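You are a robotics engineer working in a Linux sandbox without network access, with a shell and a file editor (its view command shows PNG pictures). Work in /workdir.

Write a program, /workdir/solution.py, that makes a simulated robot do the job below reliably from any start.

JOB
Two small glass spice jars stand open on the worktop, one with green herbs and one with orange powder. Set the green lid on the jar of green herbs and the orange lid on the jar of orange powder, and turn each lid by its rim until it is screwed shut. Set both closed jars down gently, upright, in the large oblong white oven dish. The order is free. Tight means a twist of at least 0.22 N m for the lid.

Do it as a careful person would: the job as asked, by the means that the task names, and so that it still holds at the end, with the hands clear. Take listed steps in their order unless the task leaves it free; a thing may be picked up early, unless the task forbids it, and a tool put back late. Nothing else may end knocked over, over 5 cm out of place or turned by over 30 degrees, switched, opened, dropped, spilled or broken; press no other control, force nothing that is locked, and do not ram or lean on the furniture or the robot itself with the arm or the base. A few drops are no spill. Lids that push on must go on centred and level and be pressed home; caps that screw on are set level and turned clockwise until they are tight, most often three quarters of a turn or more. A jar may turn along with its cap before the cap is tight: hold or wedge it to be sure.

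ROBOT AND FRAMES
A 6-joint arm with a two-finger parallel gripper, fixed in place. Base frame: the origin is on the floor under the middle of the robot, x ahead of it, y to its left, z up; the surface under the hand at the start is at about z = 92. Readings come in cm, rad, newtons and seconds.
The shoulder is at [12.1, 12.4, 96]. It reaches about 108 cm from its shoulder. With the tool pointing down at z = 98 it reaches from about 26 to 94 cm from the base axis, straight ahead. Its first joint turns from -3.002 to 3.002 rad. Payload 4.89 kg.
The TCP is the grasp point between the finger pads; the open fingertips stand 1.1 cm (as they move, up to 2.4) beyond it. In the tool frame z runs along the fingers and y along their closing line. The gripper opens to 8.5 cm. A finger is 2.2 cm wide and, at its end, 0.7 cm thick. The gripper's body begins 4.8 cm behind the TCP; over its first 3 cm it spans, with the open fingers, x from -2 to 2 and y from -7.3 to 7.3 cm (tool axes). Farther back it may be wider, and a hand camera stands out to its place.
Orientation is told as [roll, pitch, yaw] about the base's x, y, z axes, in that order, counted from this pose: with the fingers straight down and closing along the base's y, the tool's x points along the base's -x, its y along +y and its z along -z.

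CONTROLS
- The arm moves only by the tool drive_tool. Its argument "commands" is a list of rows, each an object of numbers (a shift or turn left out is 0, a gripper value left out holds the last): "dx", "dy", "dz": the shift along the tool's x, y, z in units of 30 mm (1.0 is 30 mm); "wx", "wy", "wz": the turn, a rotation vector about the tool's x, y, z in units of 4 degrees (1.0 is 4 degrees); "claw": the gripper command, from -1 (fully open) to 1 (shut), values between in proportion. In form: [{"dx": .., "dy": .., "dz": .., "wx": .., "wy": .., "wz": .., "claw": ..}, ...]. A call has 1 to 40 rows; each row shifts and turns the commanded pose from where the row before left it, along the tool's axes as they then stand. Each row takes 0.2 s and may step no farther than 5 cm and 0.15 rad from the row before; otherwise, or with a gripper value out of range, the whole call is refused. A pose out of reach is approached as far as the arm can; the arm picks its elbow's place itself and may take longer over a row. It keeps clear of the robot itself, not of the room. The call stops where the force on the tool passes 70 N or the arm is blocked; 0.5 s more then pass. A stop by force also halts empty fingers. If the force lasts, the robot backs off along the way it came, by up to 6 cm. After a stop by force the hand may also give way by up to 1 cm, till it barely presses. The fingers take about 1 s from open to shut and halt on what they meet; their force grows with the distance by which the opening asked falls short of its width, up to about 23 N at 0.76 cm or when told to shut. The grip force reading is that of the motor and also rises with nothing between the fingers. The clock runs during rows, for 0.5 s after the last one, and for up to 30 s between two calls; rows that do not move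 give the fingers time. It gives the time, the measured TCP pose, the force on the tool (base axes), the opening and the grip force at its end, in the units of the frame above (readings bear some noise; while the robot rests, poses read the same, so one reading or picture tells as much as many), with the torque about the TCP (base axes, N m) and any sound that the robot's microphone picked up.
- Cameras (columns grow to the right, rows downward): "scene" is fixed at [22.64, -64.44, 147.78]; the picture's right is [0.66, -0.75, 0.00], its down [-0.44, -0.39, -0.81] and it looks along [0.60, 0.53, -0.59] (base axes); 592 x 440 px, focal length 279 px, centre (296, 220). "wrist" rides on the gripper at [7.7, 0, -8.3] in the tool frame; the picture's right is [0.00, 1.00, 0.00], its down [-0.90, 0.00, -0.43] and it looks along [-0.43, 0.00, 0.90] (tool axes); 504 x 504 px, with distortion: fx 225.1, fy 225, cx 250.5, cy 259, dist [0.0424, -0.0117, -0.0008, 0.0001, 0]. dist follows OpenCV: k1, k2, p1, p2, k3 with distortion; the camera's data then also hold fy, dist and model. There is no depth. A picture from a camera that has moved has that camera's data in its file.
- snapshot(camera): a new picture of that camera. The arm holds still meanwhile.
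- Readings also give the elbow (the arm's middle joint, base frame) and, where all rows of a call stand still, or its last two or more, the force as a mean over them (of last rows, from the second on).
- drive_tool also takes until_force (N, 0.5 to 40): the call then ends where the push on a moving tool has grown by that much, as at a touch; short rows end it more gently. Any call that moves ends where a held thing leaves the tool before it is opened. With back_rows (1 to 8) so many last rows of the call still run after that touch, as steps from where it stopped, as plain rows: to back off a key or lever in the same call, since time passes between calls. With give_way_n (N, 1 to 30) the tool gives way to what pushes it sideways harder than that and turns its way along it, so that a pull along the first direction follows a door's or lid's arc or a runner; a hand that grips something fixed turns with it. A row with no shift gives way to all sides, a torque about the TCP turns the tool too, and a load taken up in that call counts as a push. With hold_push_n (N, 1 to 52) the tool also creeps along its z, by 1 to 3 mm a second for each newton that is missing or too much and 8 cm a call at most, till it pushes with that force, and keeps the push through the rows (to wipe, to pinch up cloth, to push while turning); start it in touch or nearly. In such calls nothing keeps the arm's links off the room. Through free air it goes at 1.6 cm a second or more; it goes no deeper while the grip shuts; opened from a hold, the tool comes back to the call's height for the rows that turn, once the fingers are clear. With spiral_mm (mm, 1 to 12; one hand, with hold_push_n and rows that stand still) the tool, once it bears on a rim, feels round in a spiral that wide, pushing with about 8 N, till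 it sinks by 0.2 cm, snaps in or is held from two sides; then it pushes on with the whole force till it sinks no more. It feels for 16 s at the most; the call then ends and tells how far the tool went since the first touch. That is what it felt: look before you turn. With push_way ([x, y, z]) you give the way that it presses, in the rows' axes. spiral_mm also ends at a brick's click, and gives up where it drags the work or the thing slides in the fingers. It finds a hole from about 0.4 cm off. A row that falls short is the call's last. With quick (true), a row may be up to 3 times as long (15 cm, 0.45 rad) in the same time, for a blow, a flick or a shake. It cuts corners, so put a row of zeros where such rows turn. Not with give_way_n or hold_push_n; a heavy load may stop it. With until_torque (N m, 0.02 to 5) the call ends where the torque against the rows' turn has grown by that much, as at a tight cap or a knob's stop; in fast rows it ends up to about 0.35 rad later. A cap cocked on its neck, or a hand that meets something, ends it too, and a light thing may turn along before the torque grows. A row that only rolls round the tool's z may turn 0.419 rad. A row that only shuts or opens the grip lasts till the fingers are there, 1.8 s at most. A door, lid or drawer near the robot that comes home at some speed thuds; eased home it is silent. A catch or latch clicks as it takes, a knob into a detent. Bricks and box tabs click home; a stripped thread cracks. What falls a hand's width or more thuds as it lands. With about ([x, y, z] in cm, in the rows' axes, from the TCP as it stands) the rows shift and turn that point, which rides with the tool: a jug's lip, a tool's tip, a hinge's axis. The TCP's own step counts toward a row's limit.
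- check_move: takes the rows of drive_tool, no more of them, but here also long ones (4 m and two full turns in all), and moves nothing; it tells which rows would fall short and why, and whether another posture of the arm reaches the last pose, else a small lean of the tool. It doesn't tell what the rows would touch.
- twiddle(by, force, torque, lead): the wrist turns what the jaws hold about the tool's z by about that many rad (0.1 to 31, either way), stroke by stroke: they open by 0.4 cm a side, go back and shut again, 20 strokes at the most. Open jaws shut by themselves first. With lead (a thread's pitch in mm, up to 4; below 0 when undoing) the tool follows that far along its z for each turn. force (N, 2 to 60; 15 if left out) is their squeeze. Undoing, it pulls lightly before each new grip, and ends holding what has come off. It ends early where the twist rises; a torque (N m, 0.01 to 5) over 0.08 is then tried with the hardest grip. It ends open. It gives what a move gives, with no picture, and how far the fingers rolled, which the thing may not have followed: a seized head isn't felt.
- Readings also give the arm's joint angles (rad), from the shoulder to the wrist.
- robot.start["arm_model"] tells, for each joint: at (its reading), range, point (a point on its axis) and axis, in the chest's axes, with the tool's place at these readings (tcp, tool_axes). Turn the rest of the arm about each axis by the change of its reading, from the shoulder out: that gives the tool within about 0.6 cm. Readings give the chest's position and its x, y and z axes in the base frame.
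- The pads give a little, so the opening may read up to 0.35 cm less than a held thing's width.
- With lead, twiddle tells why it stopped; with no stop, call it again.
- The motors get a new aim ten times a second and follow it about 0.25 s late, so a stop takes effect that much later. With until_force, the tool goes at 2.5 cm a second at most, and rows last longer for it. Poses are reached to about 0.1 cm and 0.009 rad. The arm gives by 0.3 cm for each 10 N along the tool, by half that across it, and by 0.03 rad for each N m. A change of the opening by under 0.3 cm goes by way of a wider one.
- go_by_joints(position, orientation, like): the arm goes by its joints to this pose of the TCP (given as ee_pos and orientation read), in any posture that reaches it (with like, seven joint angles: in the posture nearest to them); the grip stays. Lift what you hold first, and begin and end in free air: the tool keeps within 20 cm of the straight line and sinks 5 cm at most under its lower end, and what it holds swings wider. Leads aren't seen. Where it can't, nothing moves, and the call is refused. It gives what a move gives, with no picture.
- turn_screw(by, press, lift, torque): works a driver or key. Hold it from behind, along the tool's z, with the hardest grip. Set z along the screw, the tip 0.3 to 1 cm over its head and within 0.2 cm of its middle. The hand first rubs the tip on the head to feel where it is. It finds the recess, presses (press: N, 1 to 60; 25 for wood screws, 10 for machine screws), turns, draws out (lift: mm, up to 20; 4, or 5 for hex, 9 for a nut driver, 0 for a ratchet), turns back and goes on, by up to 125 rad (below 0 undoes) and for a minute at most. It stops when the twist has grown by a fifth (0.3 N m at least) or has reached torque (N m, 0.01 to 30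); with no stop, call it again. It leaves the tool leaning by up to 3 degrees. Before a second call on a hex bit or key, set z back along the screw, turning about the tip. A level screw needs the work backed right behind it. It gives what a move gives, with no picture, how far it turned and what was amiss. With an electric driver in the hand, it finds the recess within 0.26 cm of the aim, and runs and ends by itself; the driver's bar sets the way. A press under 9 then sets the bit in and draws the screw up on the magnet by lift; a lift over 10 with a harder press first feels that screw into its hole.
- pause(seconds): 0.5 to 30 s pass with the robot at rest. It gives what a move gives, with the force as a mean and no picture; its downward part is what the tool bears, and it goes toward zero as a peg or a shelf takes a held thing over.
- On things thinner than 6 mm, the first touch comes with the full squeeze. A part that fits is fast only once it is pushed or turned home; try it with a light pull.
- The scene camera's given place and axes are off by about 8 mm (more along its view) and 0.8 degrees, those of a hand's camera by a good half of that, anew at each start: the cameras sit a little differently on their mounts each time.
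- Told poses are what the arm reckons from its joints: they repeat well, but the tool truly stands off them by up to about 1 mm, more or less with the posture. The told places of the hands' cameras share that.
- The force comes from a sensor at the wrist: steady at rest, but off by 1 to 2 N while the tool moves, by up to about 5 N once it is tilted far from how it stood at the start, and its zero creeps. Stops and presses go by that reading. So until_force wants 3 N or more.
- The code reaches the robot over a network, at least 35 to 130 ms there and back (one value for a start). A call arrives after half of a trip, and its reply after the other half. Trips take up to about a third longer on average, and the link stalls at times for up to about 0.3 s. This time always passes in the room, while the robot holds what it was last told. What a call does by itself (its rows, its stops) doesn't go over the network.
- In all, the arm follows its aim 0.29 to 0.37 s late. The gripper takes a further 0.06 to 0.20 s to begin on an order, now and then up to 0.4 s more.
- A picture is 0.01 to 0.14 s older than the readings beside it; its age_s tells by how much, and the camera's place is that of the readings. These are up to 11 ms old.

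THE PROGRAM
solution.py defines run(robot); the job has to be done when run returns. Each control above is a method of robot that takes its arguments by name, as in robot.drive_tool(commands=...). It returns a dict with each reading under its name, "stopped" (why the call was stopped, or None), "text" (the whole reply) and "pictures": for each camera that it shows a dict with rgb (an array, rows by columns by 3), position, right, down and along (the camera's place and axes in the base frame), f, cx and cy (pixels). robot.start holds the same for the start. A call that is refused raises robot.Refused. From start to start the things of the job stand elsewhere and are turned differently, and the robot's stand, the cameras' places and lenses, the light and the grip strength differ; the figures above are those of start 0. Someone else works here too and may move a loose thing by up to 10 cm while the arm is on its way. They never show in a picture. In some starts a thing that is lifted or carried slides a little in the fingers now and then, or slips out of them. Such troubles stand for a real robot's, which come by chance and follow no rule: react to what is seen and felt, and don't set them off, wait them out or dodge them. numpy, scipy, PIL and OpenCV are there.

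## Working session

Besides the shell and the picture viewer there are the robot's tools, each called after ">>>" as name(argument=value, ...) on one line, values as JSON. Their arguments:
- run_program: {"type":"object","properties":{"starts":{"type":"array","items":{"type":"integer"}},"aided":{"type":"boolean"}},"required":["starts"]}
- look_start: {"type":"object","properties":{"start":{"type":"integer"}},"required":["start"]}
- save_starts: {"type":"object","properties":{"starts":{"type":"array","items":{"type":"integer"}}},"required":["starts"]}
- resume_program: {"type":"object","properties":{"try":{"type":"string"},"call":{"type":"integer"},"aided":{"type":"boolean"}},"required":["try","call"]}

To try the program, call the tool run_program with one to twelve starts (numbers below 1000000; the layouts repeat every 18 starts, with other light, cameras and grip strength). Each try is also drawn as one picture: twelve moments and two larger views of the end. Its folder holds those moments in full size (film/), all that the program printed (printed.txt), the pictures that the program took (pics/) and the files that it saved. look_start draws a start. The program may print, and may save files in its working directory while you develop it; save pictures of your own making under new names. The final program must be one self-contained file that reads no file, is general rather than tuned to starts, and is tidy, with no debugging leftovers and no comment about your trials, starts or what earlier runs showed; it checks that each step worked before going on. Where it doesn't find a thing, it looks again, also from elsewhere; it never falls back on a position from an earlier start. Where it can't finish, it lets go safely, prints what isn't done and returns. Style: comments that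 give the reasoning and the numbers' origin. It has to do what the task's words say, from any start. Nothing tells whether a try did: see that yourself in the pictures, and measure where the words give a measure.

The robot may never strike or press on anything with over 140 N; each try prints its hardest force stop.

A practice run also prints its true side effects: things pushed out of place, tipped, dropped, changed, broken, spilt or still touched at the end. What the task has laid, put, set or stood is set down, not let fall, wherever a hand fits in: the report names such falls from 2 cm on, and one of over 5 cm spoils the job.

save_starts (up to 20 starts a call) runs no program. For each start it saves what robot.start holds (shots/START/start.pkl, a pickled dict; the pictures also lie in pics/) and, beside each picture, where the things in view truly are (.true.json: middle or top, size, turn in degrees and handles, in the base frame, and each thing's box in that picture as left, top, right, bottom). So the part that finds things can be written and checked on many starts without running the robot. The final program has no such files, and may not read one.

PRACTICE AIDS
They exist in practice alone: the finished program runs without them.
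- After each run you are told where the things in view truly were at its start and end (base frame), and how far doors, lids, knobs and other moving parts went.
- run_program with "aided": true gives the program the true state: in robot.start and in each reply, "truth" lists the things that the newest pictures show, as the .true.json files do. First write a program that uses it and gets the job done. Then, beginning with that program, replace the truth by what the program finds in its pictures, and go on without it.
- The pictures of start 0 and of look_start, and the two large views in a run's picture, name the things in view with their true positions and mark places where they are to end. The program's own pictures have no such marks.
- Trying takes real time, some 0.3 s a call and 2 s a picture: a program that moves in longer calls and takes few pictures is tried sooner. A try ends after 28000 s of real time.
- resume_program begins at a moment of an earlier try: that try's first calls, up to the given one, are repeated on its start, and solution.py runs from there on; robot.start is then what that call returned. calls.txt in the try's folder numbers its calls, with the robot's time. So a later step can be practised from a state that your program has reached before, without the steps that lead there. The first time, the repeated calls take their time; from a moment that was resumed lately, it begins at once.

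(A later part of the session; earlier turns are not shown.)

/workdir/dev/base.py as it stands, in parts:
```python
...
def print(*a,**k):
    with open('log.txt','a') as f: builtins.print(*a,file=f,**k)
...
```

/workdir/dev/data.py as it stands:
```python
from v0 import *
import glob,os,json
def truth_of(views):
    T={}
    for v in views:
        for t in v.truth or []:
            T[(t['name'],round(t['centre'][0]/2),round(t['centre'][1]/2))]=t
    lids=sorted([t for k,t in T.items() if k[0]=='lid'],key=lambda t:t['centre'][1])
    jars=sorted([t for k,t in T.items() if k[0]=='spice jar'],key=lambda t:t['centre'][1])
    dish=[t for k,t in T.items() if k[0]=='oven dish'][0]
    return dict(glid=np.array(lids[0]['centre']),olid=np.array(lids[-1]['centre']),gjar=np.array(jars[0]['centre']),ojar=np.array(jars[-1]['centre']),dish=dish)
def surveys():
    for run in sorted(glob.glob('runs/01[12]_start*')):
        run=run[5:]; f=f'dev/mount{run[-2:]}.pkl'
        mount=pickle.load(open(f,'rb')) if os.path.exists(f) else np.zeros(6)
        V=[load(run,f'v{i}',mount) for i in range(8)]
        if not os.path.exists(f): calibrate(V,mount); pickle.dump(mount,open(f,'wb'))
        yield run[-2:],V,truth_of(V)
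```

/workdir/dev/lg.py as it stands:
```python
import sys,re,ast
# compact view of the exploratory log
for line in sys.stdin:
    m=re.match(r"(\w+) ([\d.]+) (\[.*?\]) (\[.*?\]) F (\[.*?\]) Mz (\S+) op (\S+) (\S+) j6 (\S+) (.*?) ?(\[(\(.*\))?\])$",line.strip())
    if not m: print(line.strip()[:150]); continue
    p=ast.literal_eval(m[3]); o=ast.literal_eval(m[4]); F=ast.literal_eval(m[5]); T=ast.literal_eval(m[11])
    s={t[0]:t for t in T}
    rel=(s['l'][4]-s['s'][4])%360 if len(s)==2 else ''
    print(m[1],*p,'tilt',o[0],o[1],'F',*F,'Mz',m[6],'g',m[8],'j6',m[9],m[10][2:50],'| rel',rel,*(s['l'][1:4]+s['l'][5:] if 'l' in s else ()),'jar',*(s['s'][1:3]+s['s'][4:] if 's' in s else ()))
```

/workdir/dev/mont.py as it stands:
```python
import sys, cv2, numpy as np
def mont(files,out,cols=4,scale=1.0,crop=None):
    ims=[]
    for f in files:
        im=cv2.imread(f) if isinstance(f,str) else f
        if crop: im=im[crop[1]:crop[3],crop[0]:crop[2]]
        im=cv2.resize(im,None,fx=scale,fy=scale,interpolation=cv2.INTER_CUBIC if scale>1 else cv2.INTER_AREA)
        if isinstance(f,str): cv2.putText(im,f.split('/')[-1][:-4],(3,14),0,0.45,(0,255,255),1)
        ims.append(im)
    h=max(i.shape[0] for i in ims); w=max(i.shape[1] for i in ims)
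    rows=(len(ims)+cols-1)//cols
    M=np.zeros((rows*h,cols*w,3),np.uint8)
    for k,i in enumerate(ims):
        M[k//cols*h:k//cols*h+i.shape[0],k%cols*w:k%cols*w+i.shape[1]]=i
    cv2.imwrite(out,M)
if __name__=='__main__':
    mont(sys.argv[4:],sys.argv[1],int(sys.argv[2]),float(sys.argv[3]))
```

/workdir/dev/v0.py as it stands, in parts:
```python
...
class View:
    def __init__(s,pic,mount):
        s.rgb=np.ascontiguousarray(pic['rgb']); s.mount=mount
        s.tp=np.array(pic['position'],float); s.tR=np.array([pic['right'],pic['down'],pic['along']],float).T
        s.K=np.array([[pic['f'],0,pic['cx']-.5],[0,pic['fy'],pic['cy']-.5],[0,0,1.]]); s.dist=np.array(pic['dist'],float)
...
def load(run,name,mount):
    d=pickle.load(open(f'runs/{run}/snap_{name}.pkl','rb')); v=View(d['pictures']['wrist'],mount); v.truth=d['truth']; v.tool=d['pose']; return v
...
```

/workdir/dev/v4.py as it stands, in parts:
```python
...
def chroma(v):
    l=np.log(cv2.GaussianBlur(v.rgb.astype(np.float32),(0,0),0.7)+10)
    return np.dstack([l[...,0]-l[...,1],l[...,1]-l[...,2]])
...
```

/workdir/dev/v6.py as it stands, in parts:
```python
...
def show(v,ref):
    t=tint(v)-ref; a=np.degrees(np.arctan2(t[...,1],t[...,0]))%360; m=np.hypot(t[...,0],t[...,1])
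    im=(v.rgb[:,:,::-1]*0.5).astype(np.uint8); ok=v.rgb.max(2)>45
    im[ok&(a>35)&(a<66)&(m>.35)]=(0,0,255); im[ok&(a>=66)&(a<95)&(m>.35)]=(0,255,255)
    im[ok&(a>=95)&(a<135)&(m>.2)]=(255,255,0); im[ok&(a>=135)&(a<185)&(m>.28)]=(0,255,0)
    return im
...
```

```bash
cd /workdir; sed -n '/^def claw/,$p' runs/009_start0/solution.py; cat runs/009_start0/log.txt | python3 dev/lg.py | cut -c1-190; cat runs/007_start0/calls.txt | tail -8 | cut -c1-200
```

```text
def claw(w): return 1-2*w/8.5
def run(robot):
    a=Arm(robot); a.show('start')
    D=np.array([64.3,-43.6]); yaw=np.radians(147); u=np.array([np.cos(yaw),np.sin(yaw)]); v=np.array([-u[1],u[0]])
    d=v; h=-0.576+0.2
    def rep():
        q=a.p[:2]-D; F=np.array(a.last['ft_force'][:2]); print('      uv',np.round([q@u,q@v],2),'Fuv',np.round([F@u,F@v],1),[(t['centre'],t['yaw']) for t in a.last['truth'] if t['name']=='oven dish'])
    a.go(a.p+[0,0,0.5],tag='go')
    a.go([*(D-20*v+3*u),103.3],down(h),tag='go'); a.snap('wrist')
    a.go([*(D-14.5*v),103.3],down(h),tag='go')
    a.go([*(D-12*v),103.3],down(h),step=0.15,until_force=3,tag='probe'); rep()
    a.go([*a.p[:2],102],down(h),step=0.15,until_force=4,tag='touch')
    a.drive([{}]*4,'push',hold_push_n=26); rep()
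    for k in range(8):
        s=a.R.T@np.array([*d,0])*0.05/3
        a.drive([{'dx':float(s[0]),'dy':float(s[1]),'wz':0.8}]*3,'tight',hold_push_n=26); rep()
    a.snap('wrist')
start 75.01 -2.44 102.88 tilt -0.001 -0.002 F 0.3 0.0 0.3 Mz 0.0 g 22.1 j6 -0.269  | rel 221.0 75.0 -2.5 101.5 1 jar 75.0 -2.5 -164.0 1
go 75.01 -2.43 103.31 tilt -0.001 -0.002 F -0.2 -0.1 -0.9 Mz 0.0 g 22.3 j6 -0.269  | rel 221.0 75.0 -2.5 101.9 1 jar 75.0 -2.5 -164.0 1
go 72.62 -25.21 103.42 tilt -0.005 0.005 F -0.4 -0.5 -1.3 Mz 0.01 g 22.6 j6 -0.171  | rel 221.0 72.6 -25.3 102.0 1 jar 72.6 -25.3 172.0 1
go 72.26 -31.36 103.33 tilt 0.002 0.0 F -0.6 -0.8 -1.5 Mz 0.0 g 22.9 j6 -0.248  | rel 221.0 72.2 -31.4 101.9 0 jar 72.2 -31.4 172.0 0
probe 71.52 -32.49 103.31 tilt 0.003 0.0 F 0.2 0.9 -2.4 Mz 0.01 g 22.6 j6 -0.267 stopped in row 12: the force on the tool changed | rel 221.0 71.5 -32.5 101.9 0 jar 71.5 -32.5 172.0 0
uv [ -0.   -13.25] Fuv [ 0.3 -0.9] [([64.3, -43.6, 95.0], 147.0)]
touch 71.49 -32.45 102.85 tilt 0.0 -0.003 F -0.2 -0.1 0.9 Mz 0.01 g 22.5 j6 -0.274 stopped in row 5: the force on the tool changed  | rel 222.0 71.5 -32.5 101.5 1 jar 71.5 -32.5 172.0 1
push 71.57 -32.5 102.84 tilt -0.001 -0.012 F -1.8 0.6 24.2 Mz 0.01 g 22.6 j6 -0.274  | rel 222.0 71.6 -32.6 101.5 0 jar 71.5 -32.6 172.0 1
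uv [ -0.05 -13.27] Fuv [1.8 0.5] [([64.3, -43.6, 95.0], 147.0)]
tight 71.55 -32.57 102.84 tilt 0.004 -0.021 F 2.5 0.6 23.4 Mz 0.09 g 22.8 j6 -0.113  | rel 221.0 71.6 -32.6 101.5 0 jar 71.6 -32.6 163.0 0
uv [ -0.07 -13.2 ] Fuv [-1.8 -1.9] [([64.3, -43.6, 95.0], 147.0)]
tight 71.59 -32.62 102.84 tilt 0.004 -0.019 F 5.5 3.4 25.3 Mz 0.24 g 22.3 j6 0.049  | rel 217.0 71.6 -32.7 101.5 0 jar 71.6 -32.7 158.0 0
uv [ -0.13 -13.18] Fuv [-2.8 -5.8] [([64.3, -43.6, 95.0], 147.0)]
tight 71.58 -32.77 102.85 tilt 0.009 -0.019 F 7.4 4.5 23.1 Mz 0.16 g 22.3 j6 0.216  | rel 216.0 71.6 -32.8 101.5 0 jar 71.6 -32.8 149.0 0
uv [ -0.21 -13.05] Fuv [-3.8 -7.8] [([64.2, -43.7, 95.0], 147.0)]
tight 71.47 -32.91 102.85 tilt 0.012 -0.023 F 8.1 1.6 25.6 Mz 0.12 g 22.6 j6 0.382  | rel 217.0 71.5 -33.0 101.5 1 jar 71.6 -33.0 139.0 1
uv [ -0.19 -12.87] Fuv [-5.9 -5.8] [([64.1, -43.8, 95.0], 147.0)]
tight 71.38 -33.04 102.86 tilt 0.012 -0.021 F 6.6 1.7 25.9 Mz 0.19 g 22.5 j6 0.548  | rel 216.0 71.4 -33.1 101.5 1 jar 71.5 -33.1 130.0 1
uv [ -0.19 -12.71] Fuv [-4.6 -5. ] [([64.0, -43.9, 95.0], 147.0)]
tight 71.25 -33.19 102.82 tilt 0.014 -0.016 F 5.5 0.2 23.1 Mz 0.09 g 22.8 j6 0.717  | rel 216.0 71.3 -33.3 101.5 1 jar 71.3 -33.3 120.0 1
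uv [ -0.16 -12.52] Fuv [-4.5 -3.2] [([63.8, -44.1, 95.0], 148.0)]
tight 71.17 -33.32 102.84 tilt 0.016 -0.016 F 6.8 0.7 23.8 Mz 0.14 g 22.6 j6 0.88  | rel 217.0 71.2 -33.4 101.5 1 jar 71.2 -33.4 110.0 1
uv [ -0.16 -12.36] Fuv [-5.3 -4.3] [([63.6, -44.2, 95.0], 148.0)]
tight 71.07 -33.43 102.82 tilt 0.017 -0.012 F 5.4 0.5 25.7 Mz 0.21 g 22.7 j6 1.045  | rel 216.0 71.1 -33.5 101.5 1 jar 71.1 -33.6 101.0 1
uv [ -0.14 -12.22] Fuv [-4.3 -3.4] [([63.5, -44.3, 95.0], 148.0)]
54 79.5 s drive_tool
55 80.4 s drive_tool
56 81.5 s drive_tool
57 82.4 s drive_tool
58 83.3 s drive_tool
59 84.2 s drive_tool
60 84.3 s snapshot
61 84.4 s snapshot
```

```bash
cd /workdir; cat > src.py <<'EOF'
"""Screw the lids on two spice jars and stand both jars in the oven dish.

The hand camera surveys the worktop, and the wood grain in its pictures corrects its mount.
Each thing is looked at again from close by before it is touched. A lid is seated by touch, run
down and tightened while the hand presses the jar on the worktop; where that holds too little,
the jar is braced on the dish as well. What slips from the fingers is found and set upright.

Units are cm, rad, N and N m, in the base frame unless a comment says otherwise.
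"""
import itertools
from dataclasses import dataclass, field, replace

import cv2
import numpy as np
from scipy import ndimage
from scipy.optimize import least_squares, minimize
from scipy.spatial import cKDTree
from scipy.spatial.transform import Rotation

UP = np.array([0.0, 0.0, 1.0])

# ---- The things, as measured ---------------------------------------------------------------
TABLE = 92.0
LID_RADIUS, LID_HEIGHT = 1.95, 1.8
JAR_RADIUS, JAR_HEIGHT = 2.15, 10.0
FILL_LEVEL = 6.5        # above the foot: here the contents show all round, over the label
BORE_RADIUS = 1.4       # the disc of contents that is seen through the neck
SEATED = 9.8            # above the foot: the middle of a lid that rests on the thread's start
CLOSED = 9.5            # the same after three quarters of a turn at 4 mm pitch
DISH_HALF = np.array([15.25, 11.0])     # outside of the rim, without the handles
DISH_HANDLE = 17.5
DISH_RIM, DISH_FLOOR = TABLE + 6.0, TABLE + 0.6
CLUTTER_TOP = TABLE + 13.0              # what isn't recognised is taken to be as tall as a jug
CLUTTER_OVERHANG = 5.0                  # and to have a handle that stands out over its foot

# Colours as directions in the plane of log(R/G) and log(G/B), counted from the worktop's own
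# colour so that the light's cast drops out: from and to in degrees, and the least strength.
TINTS = {'orange lid': (25, 60, 0.33), 'powder': (60, 92, 0.35),
         'herbs': (95, 132, 0.2), 'green lid': (132, 185, 0.26)}

# ---- The robot, from its description and arm_model -----------------------------------------
SHOULDER = np.array([6.0, 0.0, 96.0])   # on the first joint's axis
SIDE_OFFSET, WRIST_LINK, TOOL_LENGTH = 13.3, 10.0, 24.2
SPAN = 81.0             # upper arm and forearm make 81.7; the elbow is to stay a little bent
WORK_SPAN = 79.5        # more bend where the hand has to press and turn
ROLL_LIMIT = 2.95       # the last joint ends at 3.05
WOUND_BACK = -2.6       # from here one clockwise stroke gives over three quarters of a turn
CAMERA_ARM = 7.7        # the hand camera stands this far out along the tool's x
FULL_OPENING = 8.5
TIP, PAD_HALF = 2.26, 1.1   # fingertips beyond the TCP at a jar's width; half a pad's width
PINCH = 1.3             # things are held this far beyond the TCP, near the pads' ends
TOUCH = 4.0             # twice what the force reading is off by while the tool moves

TIGHT = 0.22
TIGHT_AIM = 0.26        # the torque reading's noise, about 0.015, on top with room to spare


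class Setback(Exception):
    """A step didn't work; the scene is looked at anew and the step is tried again."""


class Dropped(Setback):
    """The held thing has left the fingers."""


class Stuck(Exception):
    """There is no point in trying this jar again."""


# ============================================================================================
# Geometry
# ============================================================================================

def unit(vector):
    return vector / np.linalg.norm(vector)


def heading(angle):
    """Level unit vectors at these angles about the vertical."""
    return np.stack([np.cos(angle), np.sin(angle), np.zeros_like(angle)], -1)


def at_height(point, z):
    return np.array([point[0], point[1], z])


def level_distance(a, b):
    return np.linalg.norm((a - b)[..., :2], axis=-1)


def bearing(point):
    return np.arctan2(point[1] - SHOULDER[1], point[0] - SHOULDER[0])


def wrap(angle):
    return (angle + np.pi) % (2 * np.pi) - np.pi


def grid(middle, reach, cell):
    """A level square of points round middle, indexed by x and y."""
    steps = np.arange(-reach, reach + cell / 2, cell)
    x, y = np.meshgrid(steps, steps, indexing='ij')
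    return middle + np.stack([x, y, np.zeros_like(x)], -1)


def cylinder(centre, axis, radius, height, rings=2, count=48):
    """Points on rings of a cylinder, from end to end."""
    across = unit(np.cross(axis, np.eye(3)[np.argmin(np.abs(axis))]))
    turn = np.linspace(0, 2 * np.pi, count, endpoint=False)[:, None]
    ring = radius * (np.cos(turn) * across + np.sin(turn) * np.cross(axis, across))
    return np.concatenate([centre + ring + s * axis
                           for s in np.linspace(-height / 2, height / 2, rings)])


@dataclass(frozen=True, eq=False)
class Pose:
    """A pose of the TCP with a level closing line. The yaw isn't wrapped, so that it also tells
    how far the wrist is wound. A lean below 0 points the fingers along the yaw's heading."""
    position: np.ndarray
    yaw: float
    lean: float = 0.0

    @property
    def axes(self):
        return tool_axes([0.0, self.lean, self.yaw])

    def at(self, z):
        return replace(self, position=at_height(self.position, z))

    def shifted(self, shift):
        return replace(self, position=self.position + shift)

    def line_to(self, goal, step, turn):
        """Poses up to goal, at most step and turn apart."""
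        shift, spin, tip = goal.position - self.position, goal.yaw - self.yaw, goal.lean - self.lean
        count = int(np.ceil(max(np.linalg.norm(shift) / step, np.hypot(spin, tip) / turn, 1)))
        return [Pose(self.position + s * shift, self.yaw + s * spin, self.lean + s * tip)
                for s in np.arange(1, count + 1) / count]

    def posture(self):
        """The span from shoulder to wrist, the last joint's angle and the two wrist housings."""
        axes = self.axes
        wrist = self.position - TOOL_LENGTH * axes[:, 2]
        radius = max(level_distance(wrist, SHOULDER), SIDE_OFFSET)
        swing = bearing(wrist) - np.arcsin(SIDE_OFFSET / radius)
        side = heading(swing + np.pi / 2)
        link = unit(np.cross(axes[:, 2], side))
        knuckle = wrist - WRIST_LINK * link
        forearm_end = knuckle - SIDE_OFFSET * side
        roll = np.arctan2(link @ axes[:, 1], -link @ axes[:, 0])
        roll += 2 * np.pi * round((swing - self.yaw - roll) / (2 * np.pi))
        return np.linalg.norm(forearm_end - SHOULDER), roll, [knuckle, forearm_end]

    def reachable(self, span=SPAN):
        needed, roll, _ = self.posture()
        return needed <= span and abs(roll) <= ROLL_LIMIT

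    def pulled_in(self):
        """This pose, drawn toward the robot as far as the arm's length asks."""
        pose = self
        while pose.posture()[0] > SPAN and level_distance(pose.position, SHOULDER) > 30:
            pose = pose.shifted(-0.25 * heading(bearing(pose.position)))
        return pose


def tool_axes(orientation):
    return Rotation.from_euler('xyz', orientation).as_matrix() * [-1, 1, -1]


def yaw_for_roll(point, roll):
    """The yaw at which an upright tool over point has its last joint at roll."""
    return bearing(point) - np.arcsin(SIDE_OFFSET / level_distance(point, SHOULDER)) - roll


def all_yaws(point):
    return yaw_for_roll(point, np.linspace(-2.8, 2.8, 29))


@dataclass(eq=False)
class Thing:
    """A lid or a jar. Its axis points to its top; its tint shows best at mark along that axis."""
    name: str
    tint: str
    radius: float
    height: float
    mark: float
    centre: np.ndarray = None
    axis: np.ndarray = field(default_factory=UP.copy)

    @property
    def spot(self):
        return self.centre + self.mark * self.axis

    @property
    def tilt(self):
        return np.arccos(np.clip(self.axis[2], -1, 1))

    @property
    def half_extent(self):
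        """How far it reaches above and below its centre."""
        return self.height / 2 * abs(self.axis[2]) + self.radius * np.sin(self.tilt)

    def points(self):
        return cylinder(self.centre, self.axis, self.radius, self.height,
                        int(self.height) + 2, 16)


class Lid(Thing):
    def __init__(self, colour):
        super().__init__(f'{colour} lid', f'{colour} lid', LID_RADIUS, LID_HEIGHT, 0.0)
        self.top_known = True   # after a fall it isn't known which side is up


class Jar(Thing):
    def __init__(self, contents, lid):
        super().__init__(f'jar of {contents}', contents, JAR_RADIUS, JAR_HEIGHT,
                         FILL_LEVEL - JAR_HEIGHT / 2)
        self.contents, self.lid = contents, lid
        self.closed = self.tightened = self.tight = False

    def close(self):
        """From now on jar and lid are one thing, which is known by the lid's colour."""
        self.closed, self.tint = True, self.lid.tint
        self.centre = self.centre + (CLOSED + LID_HEIGHT / 2 - self.height) / 2 * UP
        self.height = CLOSED + LID_HEIGHT / 2
        self.mark = CLOSED - self.height / 2


@dataclass(eq=False)
class Dish:
    """The oven dish; u runs along it and v across it."""
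    centre: np.ndarray
    angle: float

    def world(self, uv, z):
        uv = np.asarray(uv, float)
        return (at_height(self.centre, z) + uv[..., :1] * heading(self.angle)
                + uv[..., 1:] * heading(self.angle + np.pi / 2))

    def local(self, points):
        return (points - self.centre) @ heading(self.angle + np.array([0, np.pi / 2])).T

    def covers(self, points, margin=0.0):
        return np.all(np.abs(self.local(points)) < DISH_HALF + margin, -1)

    def points(self):
        """Its walls, which flare by 1.5 cm from the floor to the rim, and its handles."""
        uv = grid(np.zeros(3), DISH_HANDLE, 0.5)[..., :2].reshape(-1, 2)
        inside = np.min(DISH_HALF - np.abs(uv), 1)
        wall = uv[(inside >= -0.25) & (inside < 1.1)]
        handles = uv[(np.abs(uv[:, 0]) > DISH_HALF[0]) & (np.abs(uv[:, 1]) < 7)]
        return np.concatenate([self.world(wall, z) for z in np.arange(DISH_RIM, TABLE, -1.5)]
                              + [self.world(handles, DISH_RIM)])


# ============================================================================================
# Seeing
# ============================================================================================

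class View:
    """A picture of the hand camera. mount is shared by all views: the shift and the rotation
    vector, in the camera's axes, by which the camera truly stands off its told place."""

    def __init__(self, picture, mount):
        self.mount = mount
        self.told_place = np.array(picture['position'], float)
        self.told_axes = np.array([picture[key] for key in ('right', 'down', 'along')], float).T
        self.focal = np.array([picture['f'], picture['fy']])
        self.middle = np.array([picture['cx'], picture['cy']]) - 0.5    # to pixel centres
        self.distortion = picture['dist']
        # Logarithms make shade and exposure an offset; the 10 tames the grain of dark pixels.
        rgb = cv2.GaussianBlur(np.asarray(picture['rgb'], np.float32), (0, 0), 0.7)
        self.log = np.log(rgb + 10)
        self.bright = self.log.mean(2)
        self.chroma = -np.diff(self.log, axis=2)
        self.clear = np.ones_like(self.bright)
        self.balance(grid(at_height(self.told_place, TABLE), 20, 1))

    def balance(self, table_points):
        """Count brightness and colour from the worktop's, and mask the hand, which is black."""
        seen = table_points[self.sample(self.clear, table_points) > 0.99]
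        if len(seen) > 50:
            self.bright -= np.median(self.sample(self.bright, seen))
            self.chroma -= np.median(self.sample(self.chroma, seen), 0)
        black = (self.bright < -0.75) & (np.linalg.norm(self.chroma, axis=2) < 0.33)
        self.clear = 1 - cv2.dilate(cv2.morphologyEx(np.float32(black), cv2.MORPH_OPEN,
                                                     np.ones((5, 5))), np.ones((5, 5)))

    def hide(self, points):
        cv2.fillConvexPoly(self.clear, cv2.convexHull(np.int32(self.project(points))), 0)

    def camera(self, mount=None):
        mount = self.mount if mount is None else mount
        return (self.told_place + self.told_axes @ mount[:3],
                self.told_axes @ Rotation.from_rotvec(mount[3:]).as_matrix())

    def project(self, points):
        place, axes = self.camera()
        local = (points - place) @ axes
        x, y = (local[..., i] / np.maximum(local[..., 2], 0.01) for i in (0, 1))
        k1, k2, p1, p2, _ = self.distortion
        r2 = np.minimum(x * x + y * y, 3.0)     # the polynomial holds within the picture only
        scale = 1 + k1 * r2 + k2 * r2 * r2
        bent = np.stack([x * scale + 2 * p1 * x * y + p2 * (r2 + 2 * x * x),
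                         y * scale + 2 * p2 * x * y + p1 * (r2 + 2 * y * y)], -1)
        return np.clip(bent * self.focal + self.middle, -2000, 2000)

    def sample(self, image, points):
        """The image's values where these points appear, 0 outside of it."""
        pixels = np.float32(self.project(points))
        if pixels.ndim == 2:
            return self.sample(image, points[None])[0]
        return cv2.remap(image, pixels, None, cv2.INTER_LINEAR)

    def mask(self, tint):
        low, high, strength = TINTS[tint]
        angle = np.degrees(np.arctan2(self.chroma[..., 1], self.chroma[..., 0])) % 360
        return np.float32((angle >= low) & (angle < high) & (self.bright > -1.3)
                          & (np.linalg.norm(self.chroma, axis=2) > strength))

    def grain(self, plane):
        """The fine texture on a grid of the worktop, 0 where the hand is in the way."""
        flat = self.sample(self.bright, plane)
        seen = cv2.erode(self.sample(self.clear, plane), np.ones((11, 11))) > 0.99
        return seen * (cv2.GaussianBlur(flat, (0, 0), 0.7) - cv2.GaussianBlur(flat, (0, 0), 3))


# All that the hand can look at, in cells of about one pixel's size from survey height.
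MAP_CELL = 0.25
MAP = grid(np.array([50.0, -15.0, TABLE]), 75, MAP_CELL)


def calibrate(views, mount):
    """Correct mount in place, till the worktop's grain falls on the same spots in all views."""
    probes = np.float32(np.mgrid[10:len(MAP) - 10:10, 10:len(MAP) - 10:10].reshape(2, -1).T)

    def rays(view, cells):
        place, axes = view.camera()
        return view, (MAP[0, 0] + MAP_CELL * np.c_[cells[:, ::-1], np.zeros(len(cells))]
                      - place) @ axes

    def landing(view, directions, guess):
        place, axes = view.camera(guess)
        directions = directions @ axes.T
        return place[:2] + directions[:, :2] * (TABLE - place[2]) / directions[:, 2:]

    # The told mount may be off by 2 cm between two views; a second round works within 0.5 cm.
    for levels, slack in ((1, 8), (0, 2)):
        grains = [np.uint8(np.clip(128 + 800 * view.grain(MAP), 0, 255)) for view in views]
        matches = []
        for i, j in itertools.combinations(range(len(views)), 2):
            flow = dict(winSize=(19, 19), maxLevel=levels, minEigThreshold=1e-3)
            there, found, _ = cv2.calcOpticalFlowPyrLK(grains[i], grains[j], probes, None, **flow)
            back, returned, _ = cv2.calcOpticalFlowPyrLK(grains[j], grains[i], there, None, **flow)
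            good = ((found & returned)[:, 0] > 0) & (np.linalg.norm(back - probes, axis=1) < 0.3)
            good &= np.linalg.norm(there - probes, axis=1) < slack
            matches.append((rays(views[i], probes[good]), rays(views[j], there[good])))
        mount[:] = least_squares(
            lambda guess: np.concatenate([(landing(*a, guess) - landing(*b, guess)).ravel()
                                          for a, b in matches] + [0.1 * guess]),
            mount, loss='cauchy', f_scale=0.06, x_scale=[1, 1, 1, 0.02, 0.02, 0.02]).x


def bare_worktop(views):
    """The cells of MAP where the views agree on the grain and the colour is that of wood."""
    grains = [np.clip(view.grain(MAP), -0.04, 0.04) for view in views]
    power = [cv2.blur(grain * grain, (11, 11)) for grain in grains]
    agreement, pairs = np.zeros((2, *MAP.shape[:2]))
    for i, j in itertools.combinations(range(len(views)), 2):
        both = (grains[i] != 0) & (grains[j] != 0)
        agreement += both * (cv2.blur(grains[i] * grains[j], (11, 11))
                             / np.sqrt(np.abs(power[i] * power[j]) + 1e-12))
        pairs += both
    matched = cv2.blur(agreement / np.maximum(pairs, 1), (7, 7)) > 0.3
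    seen = [view.sample(view.clear, MAP) for view in views]
    for view in views:
        view.balance(MAP[::4, ::4][matched[::4, ::4]])
    # White and grey things have a fifth less red to their blue than the wood has.
    warmth = sum(s * view.sample(view.chroma.sum(2), MAP) for s, view in zip(seen, views))
    wooden = cv2.blur(warmth / np.maximum(sum(seen), 1e-6), (9, 9)) > -0.14
    return ndimage.binary_opening(matched & wooden, np.ones((7, 7)))


def vote(views, tint, around, reach, levels):
    """Where a patch of this tint and of a lid's size lies within reach of around, at one of the
    levels, by the agreement of the views; None if there is none."""
    masks = [view.mask(tint) * view.clear for view in views]
    planes = np.array([grid(at_height(around, z), reach, 0.4) for z in levels])
    scores = []
    for plane in planes:
        hits = sum(view.sample(mask, plane) for view, mask in zip(views, masks))
        seen = sum(view.sample(view.clear, plane) for view in views)
        share = hits / np.maximum(seen, (len(views) + 1) // 2)
        # A 2.8 cm square less a 9 cm one: a bowl of the same colour scores nothing.
        scores.append(cv2.blur(share, (7, 7)) - cv2.blur(share, (23, 23)))
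    scores = np.array(scores) * (level_distance(planes, SHOULDER) < 102)    # the arm's reach
    if scores.max() < 0.25:
        return None
    labels, _ = ndimage.label(scores > 0.8 * scores.max())
    return planes[labels == labels.flat[scores.argmax()]].mean(0)


def fit_lid(views, tint, centre, axis, slack, tilt_slack=1e-3):
    """Fit a lid's outline to the patch of its tint in each view. slack tells how far the centre
    may be expected to stray along x, y and z. Gives the centre, the axis and the misfit in px."""
    directions = heading(np.linspace(0, 2 * np.pi, 24, endpoint=False))[:, :2].T
    outlines = []
    for view in views:
        labels, _ = ndimage.label(cv2.morphologyEx(view.mask(tint), cv2.MORPH_OPEN,
                                                   np.ones((2, 2)), anchor=(0, 0)))
        expected = np.zeros(labels.shape, np.uint8)
        cv2.fillConvexPoly(expected, cv2.convexHull(np.int32(view.project(
            cylinder(centre, axis, LID_RADIUS, LID_HEIGHT)))), 1)
        overlap = np.bincount(labels[expected > 0], minlength=2)[1:]
        if overlap.max() > 0.1 * expected.sum():
            pixels = np.argwhere(labels == overlap.argmax() + 1)[:, ::-1] - 1
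            outlines.append((view, (pixels @ directions).max(0) + 0.3))
    if not outlines:
        return centre, axis, np.inf

    def placed(change):
        return centre + change[:3] * slack, unit(axis + change[3:] * tilt_slack)

    def misses(change):
        rims = cylinder(*placed(change), LID_RADIUS, LID_HEIGHT)
        return np.concatenate([(view.project(rims) @ directions).max(0) - extent
                               for view, extent in outlines])

    change = np.zeros(6)
    for tolerance in (3.0, 0.7):    # the second round disregards what is hidden or merged
        change = least_squares(lambda c: np.r_[misses(c), c], change, loss='cauchy',
                               f_scale=tolerance, diff_step=1e-3).x
    return *placed(change), np.median(np.abs(misses(change)))


def fit_bore(view, tint, spot):
    """The middle of the contents' disc, seen from above through the neck; None if not round."""
    low, high, _ = TINTS[tint]
    strength = view.chroma @ np.float32(heading(np.radians(low + high) / 2)[:2])
    spokes = heading(np.linspace(0, 2 * np.pi, 48, endpoint=False))
    radii = np.arange(0.4, 2.2, 0.02)
    for _ in range(4):
        profiles = view.sample(strength, spot + spokes[:, None] * radii[:, None])
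        halfway = (np.median(profiles[:, :10]) + np.median(profiles.min(1))) / 2
        edges = radii[np.argmax(profiles < halfway, 1)]
        fit = least_squares(lambda c: spokes[:, :2] @ c[:2] + c[2] - edges, [0, 0, BORE_RADIUS],
                            loss='cauchy', f_scale=0.05)
        spot = spot + at_height(fit.x, 0)
    return spot if abs(fit.x[2] - BORE_RADIUS) < 0.2 and np.median(np.abs(fit.fun)) < 0.06 else None


def rim_contrast(views, dish):
    """How much brighter the views are just inside the dish's outline than just outside it, from
    -1 to 1, and how many points of the outline they show."""
    sides = ([((u, s * DISH_HALF[1]), (0, s)) for u in np.arange(-12, 13) for s in (-1, 1)]
             + [((s * DISH_HANDLE, v), (s, 0)) for v in np.arange(-4, 4.1, 0.5) for s in (-1, 1)])
    edge, outward = np.array(sides, float).transpose(1, 0, 2)
    pairs = dish.world([edge - 0.3 * outward, edge + 0.3 * outward], DISH_RIM - 0.1)
    total = count = 0.0
    for view in views:
        inner, outer = view.sample(view.bright, pairs)
        seen = view.sample(view.clear, pairs).min(0)
        total += seen @ np.tanh((inner - outer) / 0.25)
        count += seen.sum()
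    return total / max(count, 1), count


def find_dish(views):
    """The dish, by a white oblong of its size with a sharp rim; None if there is none."""
    plane = MAP[::4, ::4] + (DISH_RIM - 1 - TABLE) * UP
    white = seen = 0
    for view in views:
        # Porcelain is brighter than wood and, even in the shade, less red.
        whiteness = np.clip((view.bright - 3 * view.chroma[..., 0] - 0.25) / 0.15, -1, 1)
        white = white + view.sample(whiteness * view.clear, plane)
        seen = seen + view.sample(view.clear, plane)
    white = np.float32(white / np.maximum(seen, 1))
    patch, guesses = grid(np.zeros(3), 22, 1), []
    for angle in np.radians(np.arange(0, 180, 6)):
        shape = Dish(np.zeros(3), angle)
        template = np.float32(2 * shape.covers(patch) - 1) * shape.covers(patch, 5)
        score = cv2.filter2D(white, -1, template, borderType=cv2.BORDER_CONSTANT)
        guesses.append((score.max(), angle, plane.reshape(-1, 3)[score.argmax()]))
    _, angle, centre = max(guesses, key=lambda guess: guess[0])

    def placed(change):     # the turn is counted in cm at the handles
        return Dish(at_height(centre + at_height(change, 0), 0), angle + change[2] / DISH_HANDLE)

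    def cost(change):
        return -rim_contrast(views, placed(change))[0]

    start = np.array(min(itertools.product(np.arange(-1.8, 1.9, 0.6), repeat=3), key=cost))
    simplex = start + np.r_[np.zeros((1, 3)), 0.4 * np.eye(3)]
    best = minimize(cost, start, method='Nelder-Mead',
                    options=dict(initial_simplex=simplex, xatol=0.02))
    return placed(best.x) if -best.fun > 0.35 else None


def clutter_and_room(bare, things, dish):
    """Points that fill all that stands on the worktop apart from the job's things, and the
    points of the worktop that lie 6 cm or more within its edges."""
    cells, bare = MAP[::4, ::4], bare[::4, ::4] | dish.covers(MAP[::4, ::4], 6)
    for thing in things:    # each hides some 7 cm of the worktop round it from many views
        bare |= level_distance(cells, thing.centre) < 7
    labels, _ = ndimage.label(bare)
    main = labels == np.bincount(labels[bare]).argmax()
    # The worktop is a rectangle; what lies outside it is the floor, far below.
    top = np.zeros(bare.shape, np.uint8)
    corners = cv2.boxPoints(cv2.minAreaRect(np.float32(np.argwhere(main)[:, ::-1])))
    cv2.fillConvexPoly(top, np.int32(np.round(corners)), 1)
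    inside = ndimage.distance_transform_edt(np.pad(top, 1))[1:-1, 1:-1]
    foreign = ndimage.binary_opening((inside > 4) & ~bare, np.ones((4, 4)))
    foreign = cells[ndimage.distance_transform_edt(~foreign) <= CLUTTER_OVERHANG]
    columns = [foreign + (z - TABLE) * UP for z in np.arange(CLUTTER_TOP, TABLE, -2.0)]
    return np.concatenate(columns), cells[inside > 6]
EOF
cat > dev/t2.py <<'EOF'
import sys,time,glob,pickle,numpy as np,cv2
sys.path.insert(0,'.'); sys.path.insert(0,'dev')
from src import *
from mont import mont
from data import truth_of
np.set_printoptions(precision=2,suppress=True,linewidth=200)
def ld(f,mount):
    d=pickle.load(open(f,'rb')); v=View(d['pictures']['wrist'],mount); v.truth=d['truth']; v.rgb=d['pictures']['wrist']['rgb']; v.tool=d.get('pose'); return v
if __name__=='__main__':
  out=[]
  for run in sorted(glob.glob('runs/01[12]_start*')):
    mount=np.zeros(6); V=[ld(f'{run}/snap_v{i}.pkl',mount) for i in range(8)]; T=truth_of(V); t=time.time()
    calibrate(V,mount); t1=time.time()-t; bare=bare_worktop(V)
    things=[Lid('orange'),Lid('green')]; things+=[Jar('powder',things[0]),Jar('herbs',things[1])]; s=''
    for th,k in zip(things,('olid','glid','ojar','gjar')):
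        z=TABLE+th.height/2+th.mark; p=vote(V,th.tint,MAP[300,300],75,[z]); 
        th.centre=at_height(p,TABLE+th.height/2) if p is not None else T[k]; s+=f" {k} {None if p is None else (p-T[k])[:2]}"
    d=find_dish(V); 
    print(run[-2:],mount[:3],np.degrees(mount[3:]),s,'dish',(d.centre-T['dish']['centre'])[:2],round((np.degrees(d.angle)-T['dish']['yaw']+90)%180-90,1),round(rim_contrast(V,d)[0],2),round(t1,1),round(time.time()-t,1))
    cl,room=clutter_and_room(bare,things,d)
    O=np.array([v.sample(v.rgb,MAP) for v in V]).astype(float); O[O.max(-1)<60]=np.nan
    im=np.nan_to_num(np.nanmedian(O,0)).astype(np.uint8)[:,:,::-1].copy()
    im[~bare]=im[~bare]*0.6
    for P,c in ((room,(0,255,0)),(cl,(0,0,255))):
        ij=np.round((P[:,:2]-MAP[0,0,:2])/MAP_CELL).astype(int); im[ij[:,0],ij[:,1]]=c;  im[ij[:,0]-1,ij[:,1]]=c
    out.append(im[::-1,::-1][:500,120:])
  mont(out,'dev/o.png',6,0.66)
EOF
python3 dev/t2.py 2>&1 | grep -v -i "warn\|nanmedian"
```

```text
18 [-0.32 -0.21  0.69] [-0.16  0.13  0.22]  olid [-0.27 -0.16] glid [ 0.12 -0.13] ojar [-0.13 -0.15] gjar [-0.14 -0.4 ] dish [-0.1  -0.27] -0.4 0.77 1.5 3.0
19 [ 0.13  0.21 -0.67] [-0.01 -0.47 -0.65]  olid [ 0.14 -0.06] glid [ 0.07 -0.02] ojar [0.06 0.06] gjar [-0.36  0.19] dish [0.02 0.01] -0.4 0.83 1.3 2.7
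20 [-0.1  -0.09  0.16] [-0.26 -0.01 -0.21]  olid [-0.1 -0.3] glid [0.1 0. ] ojar [0.2 0. ] gjar [-0.4   0.02] dish [0.02 0.08] -0.1 0.9 1.3 2.7
21 [-0.15 -0.31 -0.51] [ 0.18 -0.3   0.2 ]  olid [0.15 0.03] glid [0.21 0.09] ojar [-0.02  0.15] gjar [-0.35  0.12] dish [0.24 0.1 ] 0.1 0.88 1.5 2.9
22 [ 0.16 -0.37 -0.02] [ 0.03 -0.06 -0.09]  olid [ 0.21 -0.04] glid [0.35 0.05] ojar [ 0.16 -0.21] gjar [-0.11 -0.33] dish [ 3.06 -2.1 ] -0.1 0.35 1.4 2.8
23 [-0.13 -0.06 -0.19] [-0.12 -0.32 -0.06]  olid [-0.22 -0.28] glid [-0.15 -0.08] ojar [-0.19  0.18] gjar [-0.24 -0.28] dish [-0.06  0.  ] 0.3 0.92 1.4 3.0
24 [-0.3   0.09 -0.25] [ 0.22  0.06 -0.52]  olid [-0.06 -0.25] glid [ 0.1  -0.15] ojar [-0.11 -0.16] gjar [-0.4 -0.1] dish [0.06 0.03] -0.1 0.8 1.5 3.1
25 [-0.15 -0.28 -0.36] [-0.14 -0.33 -0.37]  olid [-0.25 -0.11] glid [-0.12 -0.02] ojar [-0.24 -0.04] gjar [-0.4  0.2] dish [-0.12 -0.04] 0.0 0.88 1.5 3.2
26 [-0.31  0.2  -0.13] [-0.09  0.41  0.27]  olid [ 0.17 -0.06] glid [0.26 0.03] ojar [0.05 0.03] gjar [0.05 0.09] dish [0.22 0.05] 0.1 0.87 1.4 2.9
27 [-0.27 -0.03  0.24] [-0.06 -0.2   0.07]  olid [-0.1 -0.1] glid [-0.1 -0.2] ojar [-0.18 -0.07] gjar [-0.31  0.08] dish [-0.19 -0.05] -0.4 0.86 1.4 2.8
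28 [-0.2   0.43 -0.17] [-0.03 -0.22 -0.09]  olid [0.15 0.03] glid [0.23 0.04] ojar [0.07 0.16] gjar [-0.18  0.02] dish [0.11 0.05] -0.2 0.87 1.4 2.7
29 [ 0.03  0.04 -0.5 ] [-0.2   0.05 -0.11]  olid [0.08 0.02] glid [ 0.17 -0.01] ojar [0.06 0.06] gjar [-0.25 -0.14] dish [0.09 0.07] -0.5 0.83 1.4 2.8
30 [0.29 0.05 0.2 ] [ 0.06 -0.12  0.61]  olid [0.05 0.14] glid [0.23 0.16] ojar [-0.06  0.05] gjar [-0.1  0. ] dish [-0.16  0.1 ] -0.0 0.8 1.3 2.7
31 [-0.49 -0.25 -0.23] [-0.17 -0.14  0.22]  olid [-0.08 -0.04] glid [-0.08 -0.24] ojar [-0.16 -0.07] gjar [-0.61  0.23] dish [-0.23 -0.03] -0.2 0.88 1.4 3.0
32 [-0.41 -0.17  1.03] [ 0.   -0.21 -0.15]  olid [0.02 0.1 ] glid [-0.1  0.1] ojar [-0.2   0.08] gjar [-0.6 -0.1] dish [-0.22  0.07] 0.0 0.85 1.5 3.0
33 [-0.4   0.07 -0.01] [ 0.39 -0.51  0.2 ]  olid [-0.02 -0.26] glid [ 0.18 -0.23] ojar [-0.1 -0.2] gjar [-0.58 -0.24] dish [ 2.29 -0.01] -0.2 0.5 1.6 3.1
34 [-0.17  0.19  0.03] [0.11 0.2  0.32]  olid [-0.17 -0.35] glid [ 0.02 -0.14] ojar [-0.2 -0.1] gjar [-0.67 -0.1 ] dish [-0.16 -0.12] 0.3 0.86 1.3 2.8
35 [-0.02 -0.37 -0.46] [ 0.27 -0.52 -0.34]  olid [ 0.14 -0.12] glid [ 0.1  -0.12] ojar [0. 0.] gjar [-0.44 -0.05] dish [-0.01  0.01] 0.3 0.87 1.5 3.0
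```

View /workdir/dev/o.png

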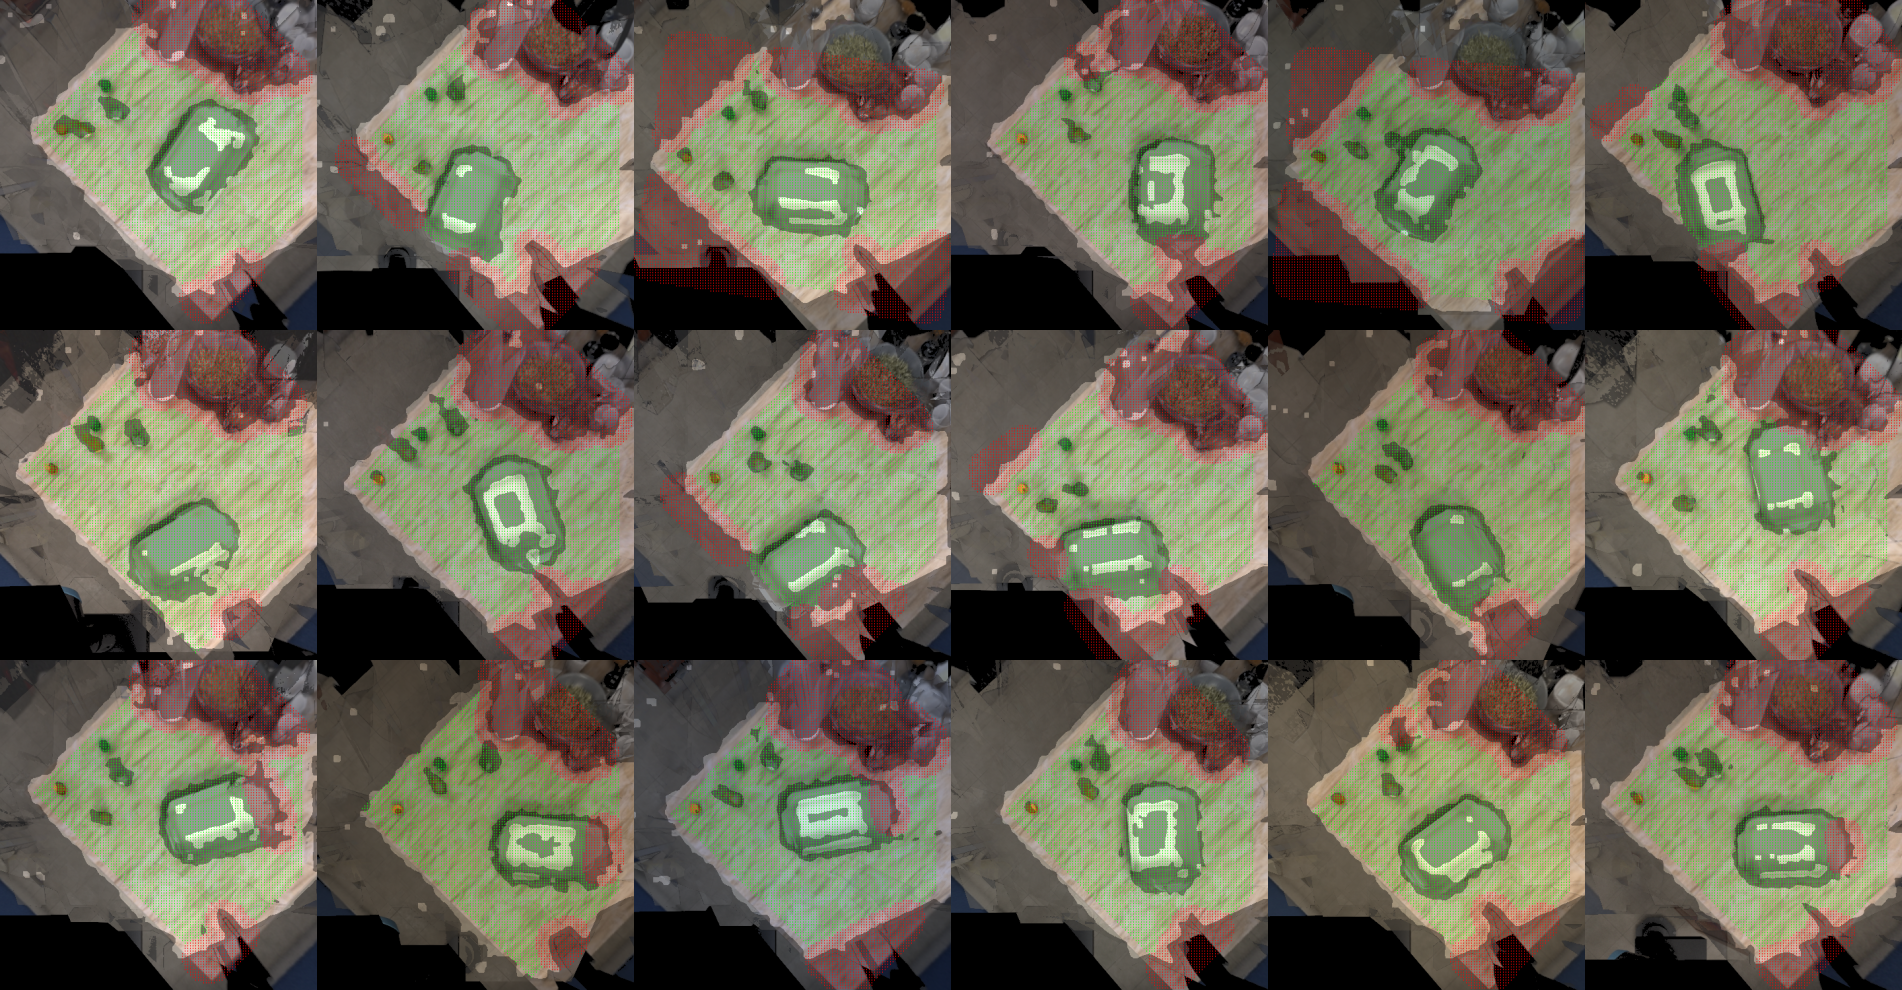

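```bash
cd /workdir; python3 - <<'EOF'
s=open('src.py').read()
a=s.index("        black = (self.bright < -0.75)"); b=s.index("    def hide(")
s=s[:a]+'''        black = (self.bright < -0.75) & (np.linalg.norm(self.chroma, axis=2) < 0.33)
        labels, _ = ndimage.label(ndimage.binary_opening(black, np.ones((3, 3))))
        hand = black & np.isin(labels, labels[-2][labels[-2] > 0])     # it enters from below
        self.clear = 1 - cv2.dilate(np.float32(hand), np.ones((7, 7)))

'''+s[b:]
a=s.index("def bare_worktop"); b=s.index("def vote(")
s=s[:a]+'''def bare_worktop(views):
    """Two masks on MAP, in 1 cm cells: where the views agree on a grain of the colour of wood,
    and where at least two of them have a free sight."""
    grains = [np.clip(view.grain(MAP), -0.04, 0.04) for view in views]
    power = [cv2.blur(grain * grain, (11, 11)) for grain in grains]
    agreement, pairs = np.zeros((2, *MAP.shape[:2]))
    for i, j in itertools.combinations(range(len(views)), 2):
        both = (grains[i] != 0) & (grains[j] != 0)
        agreement += both * (cv2.blur(grains[i] * grains[j], (11, 11))
                             / np.sqrt(np.abs(power[i] * power[j]) + 1e-12))
        pairs += both
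    matched = cv2.blur(agreement, (7, 7)) > 0.3 * cv2.blur(pairs, (7, 7)) + 1e-6
    # White and grey things have a fifth less red to their blue than the wood has.
    warmth = sum(view.sample(view.chroma.sum(2) * view.clear, MAP) for view in views)
    seen = sum(view.sample(view.clear, MAP) for view in views)
    wooden = cv2.blur(warmth / np.maximum(seen, 1), (9, 9)) > -0.14
    bare = ndimage.binary_opening(matched & wooden, np.ones((7, 7)))
    return bare[::4, ::4], pairs[::4, ::4] > 0


'''+s[b:]
a=s.index("def clutter_and_room")
s=s[:a]+'''def clutter_and_room(bare, seen):
    """Points that fill whatever else stands on the worktop, and the points of the worktop that
    lie 6 cm or more within its edges."""
    labels, _ = ndimage.label(bare)
    wood = CELLS[labels == np.bincount(labels[bare]).argmax()]

    def depth(points, angle):
        """How far points lie within the rectangle at this angle that just holds the wood."""
        axes = heading(angle + np.array([0, np.pi / 2])).T
        low, high = np.percentile(wood @ axes, [0.2, 99.8], 0)
        return np.minimum(points @ axes - low, high - points @ axes).min(-1)

    # The worktop's edges are the sides that run along the most wood; beyond them is the floor.
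    angle = max(np.radians(np.arange(90)), key=lambda a: np.sum(depth(wood, a) < 1.5))
    inside = depth(CELLS, angle)
    foreign = ndimage.binary_opening((inside > 1) & seen & ~bare, np.ones((4, 4)))
    foreign = CELLS[ndimage.distance_transform_edt(~foreign) <= CLUTTER_OVERHANG]
    columns = [foreign + (z - TABLE) * UP for z in np.arange(CLUTTER_TOP, TABLE, -2.0)]
    return np.concatenate(columns), CELLS[(inside > 6) & ndimage.binary_dilation(bare, None, 4)]
'''
s=s.replace("MAP = grid(np.array([50.0, -15.0, TABLE]), 75, MAP_CELL)\n","MAP = grid(np.array([50.0, -15.0, TABLE]), 75, MAP_CELL)\nCELLS = MAP[::4, ::4]\n")
s=s.replace("plane = MAP[::4, ::4] + (DISH_RIM","plane = CELLS + (DISH_RIM")
s=s.replace('''        return Dish(at_height(centre + at_height(change, 0), 0), angle + change[2] / DISH_HANDLE)''','''        return Dish(Dish(centre, angle).world(change[:2], 0), angle + change[2] / DISH_HANDLE)''')
s=s.replace('''    start = np.array(min(itertools.product(np.arange(-1.8, 1.9, 0.6), repeat=3), key=cost))
''','''    # The white patch is vaguest along the dish, where the handles blur its ends.
    along, across = np.arange(-4.8, 4.9, 0.6), np.arange(-1.8, 1.9, 0.6)
    start = np.array(min(itertools.product(along, across, across), key=cost))
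''')
s=s.replace("if -best.fun > 0.35 else None","if -best.fun > 0.55 else None")
open('src.py','w').write(s)
s=open('dev/t2.py').read()
s=s.replace("bare=bare_worktop(V)","bare,seen=bare_worktop(V); [v.balance(CELLS[bare]) for v in V]")
s=s.replace("    cl,room=clutter_and_room(bare,things,d)","    [v.hide(th.points()) for v in V for th in things+[d]]; bare,seen=bare_worktop(V); cl,room=clutter_and_room(bare,seen)")
s=s.replace("im[~bare]=im[~bare]*0.6","big=np.kron(bare,np.ones((4,4)))[:601,:601]>0; im[~big]=im[~big]*0.6")
s=s.replace("mount[:3],np.degrees(mount[3:]),s,","").replace("round(rim_contrast(V,d)[0],2)","round(rim_contrast(V,d)[0],2)")
open('dev/t2.py','w').write(s)
EOF
python3 dev/t2.py 2>&1 | grep -v -i "warn\|nanmedian"
```

```text
18 dish [-0.1  -0.26] -0.5 0.78 1.9 4.4
19 dish [ 0.03 -0.01] -0.6 0.83 1.4 3.5
20 dish [0.01 0.08] 0.1 0.91 1.7 3.8
21 dish [0.24 0.1 ] 0.1 0.88 2.0 4.1
22 dish [ 0.09 -0.14] -0.2 0.84 1.6 3.7
23 dish [-0.05  0.01] 0.3 0.92 1.7 3.8
24 dish [0.07 0.01] -0.1 0.8 1.5 3.6
25 dish [-0.12 -0.05] 0.0 0.89 1.6 3.7
26 dish [0.22 0.05] -0.0 0.89 1.5 3.6
27 dish [-0.19 -0.06] -0.4 0.88 1.8 4.0
28 dish [0.11 0.05] -0.2 0.88 1.5 3.7
29 dish [0.08 0.07] -0.4 0.83 1.5 3.7
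30 dish [-0.16  0.11] -0.0 0.81 1.6 3.7
31 dish [-0.23 -0.04] -0.2 0.89 1.7 3.8
32 dish [-0.22  0.08] 0.0 0.85 1.6 3.7
33 dish [-0.   -0.19] 0.1 0.91 1.6 3.7
34 dish [-0.15 -0.11] 0.4 0.86 1.5 3.7
35 dish [0. 0.] 0.2 0.88 1.7 3.8
```

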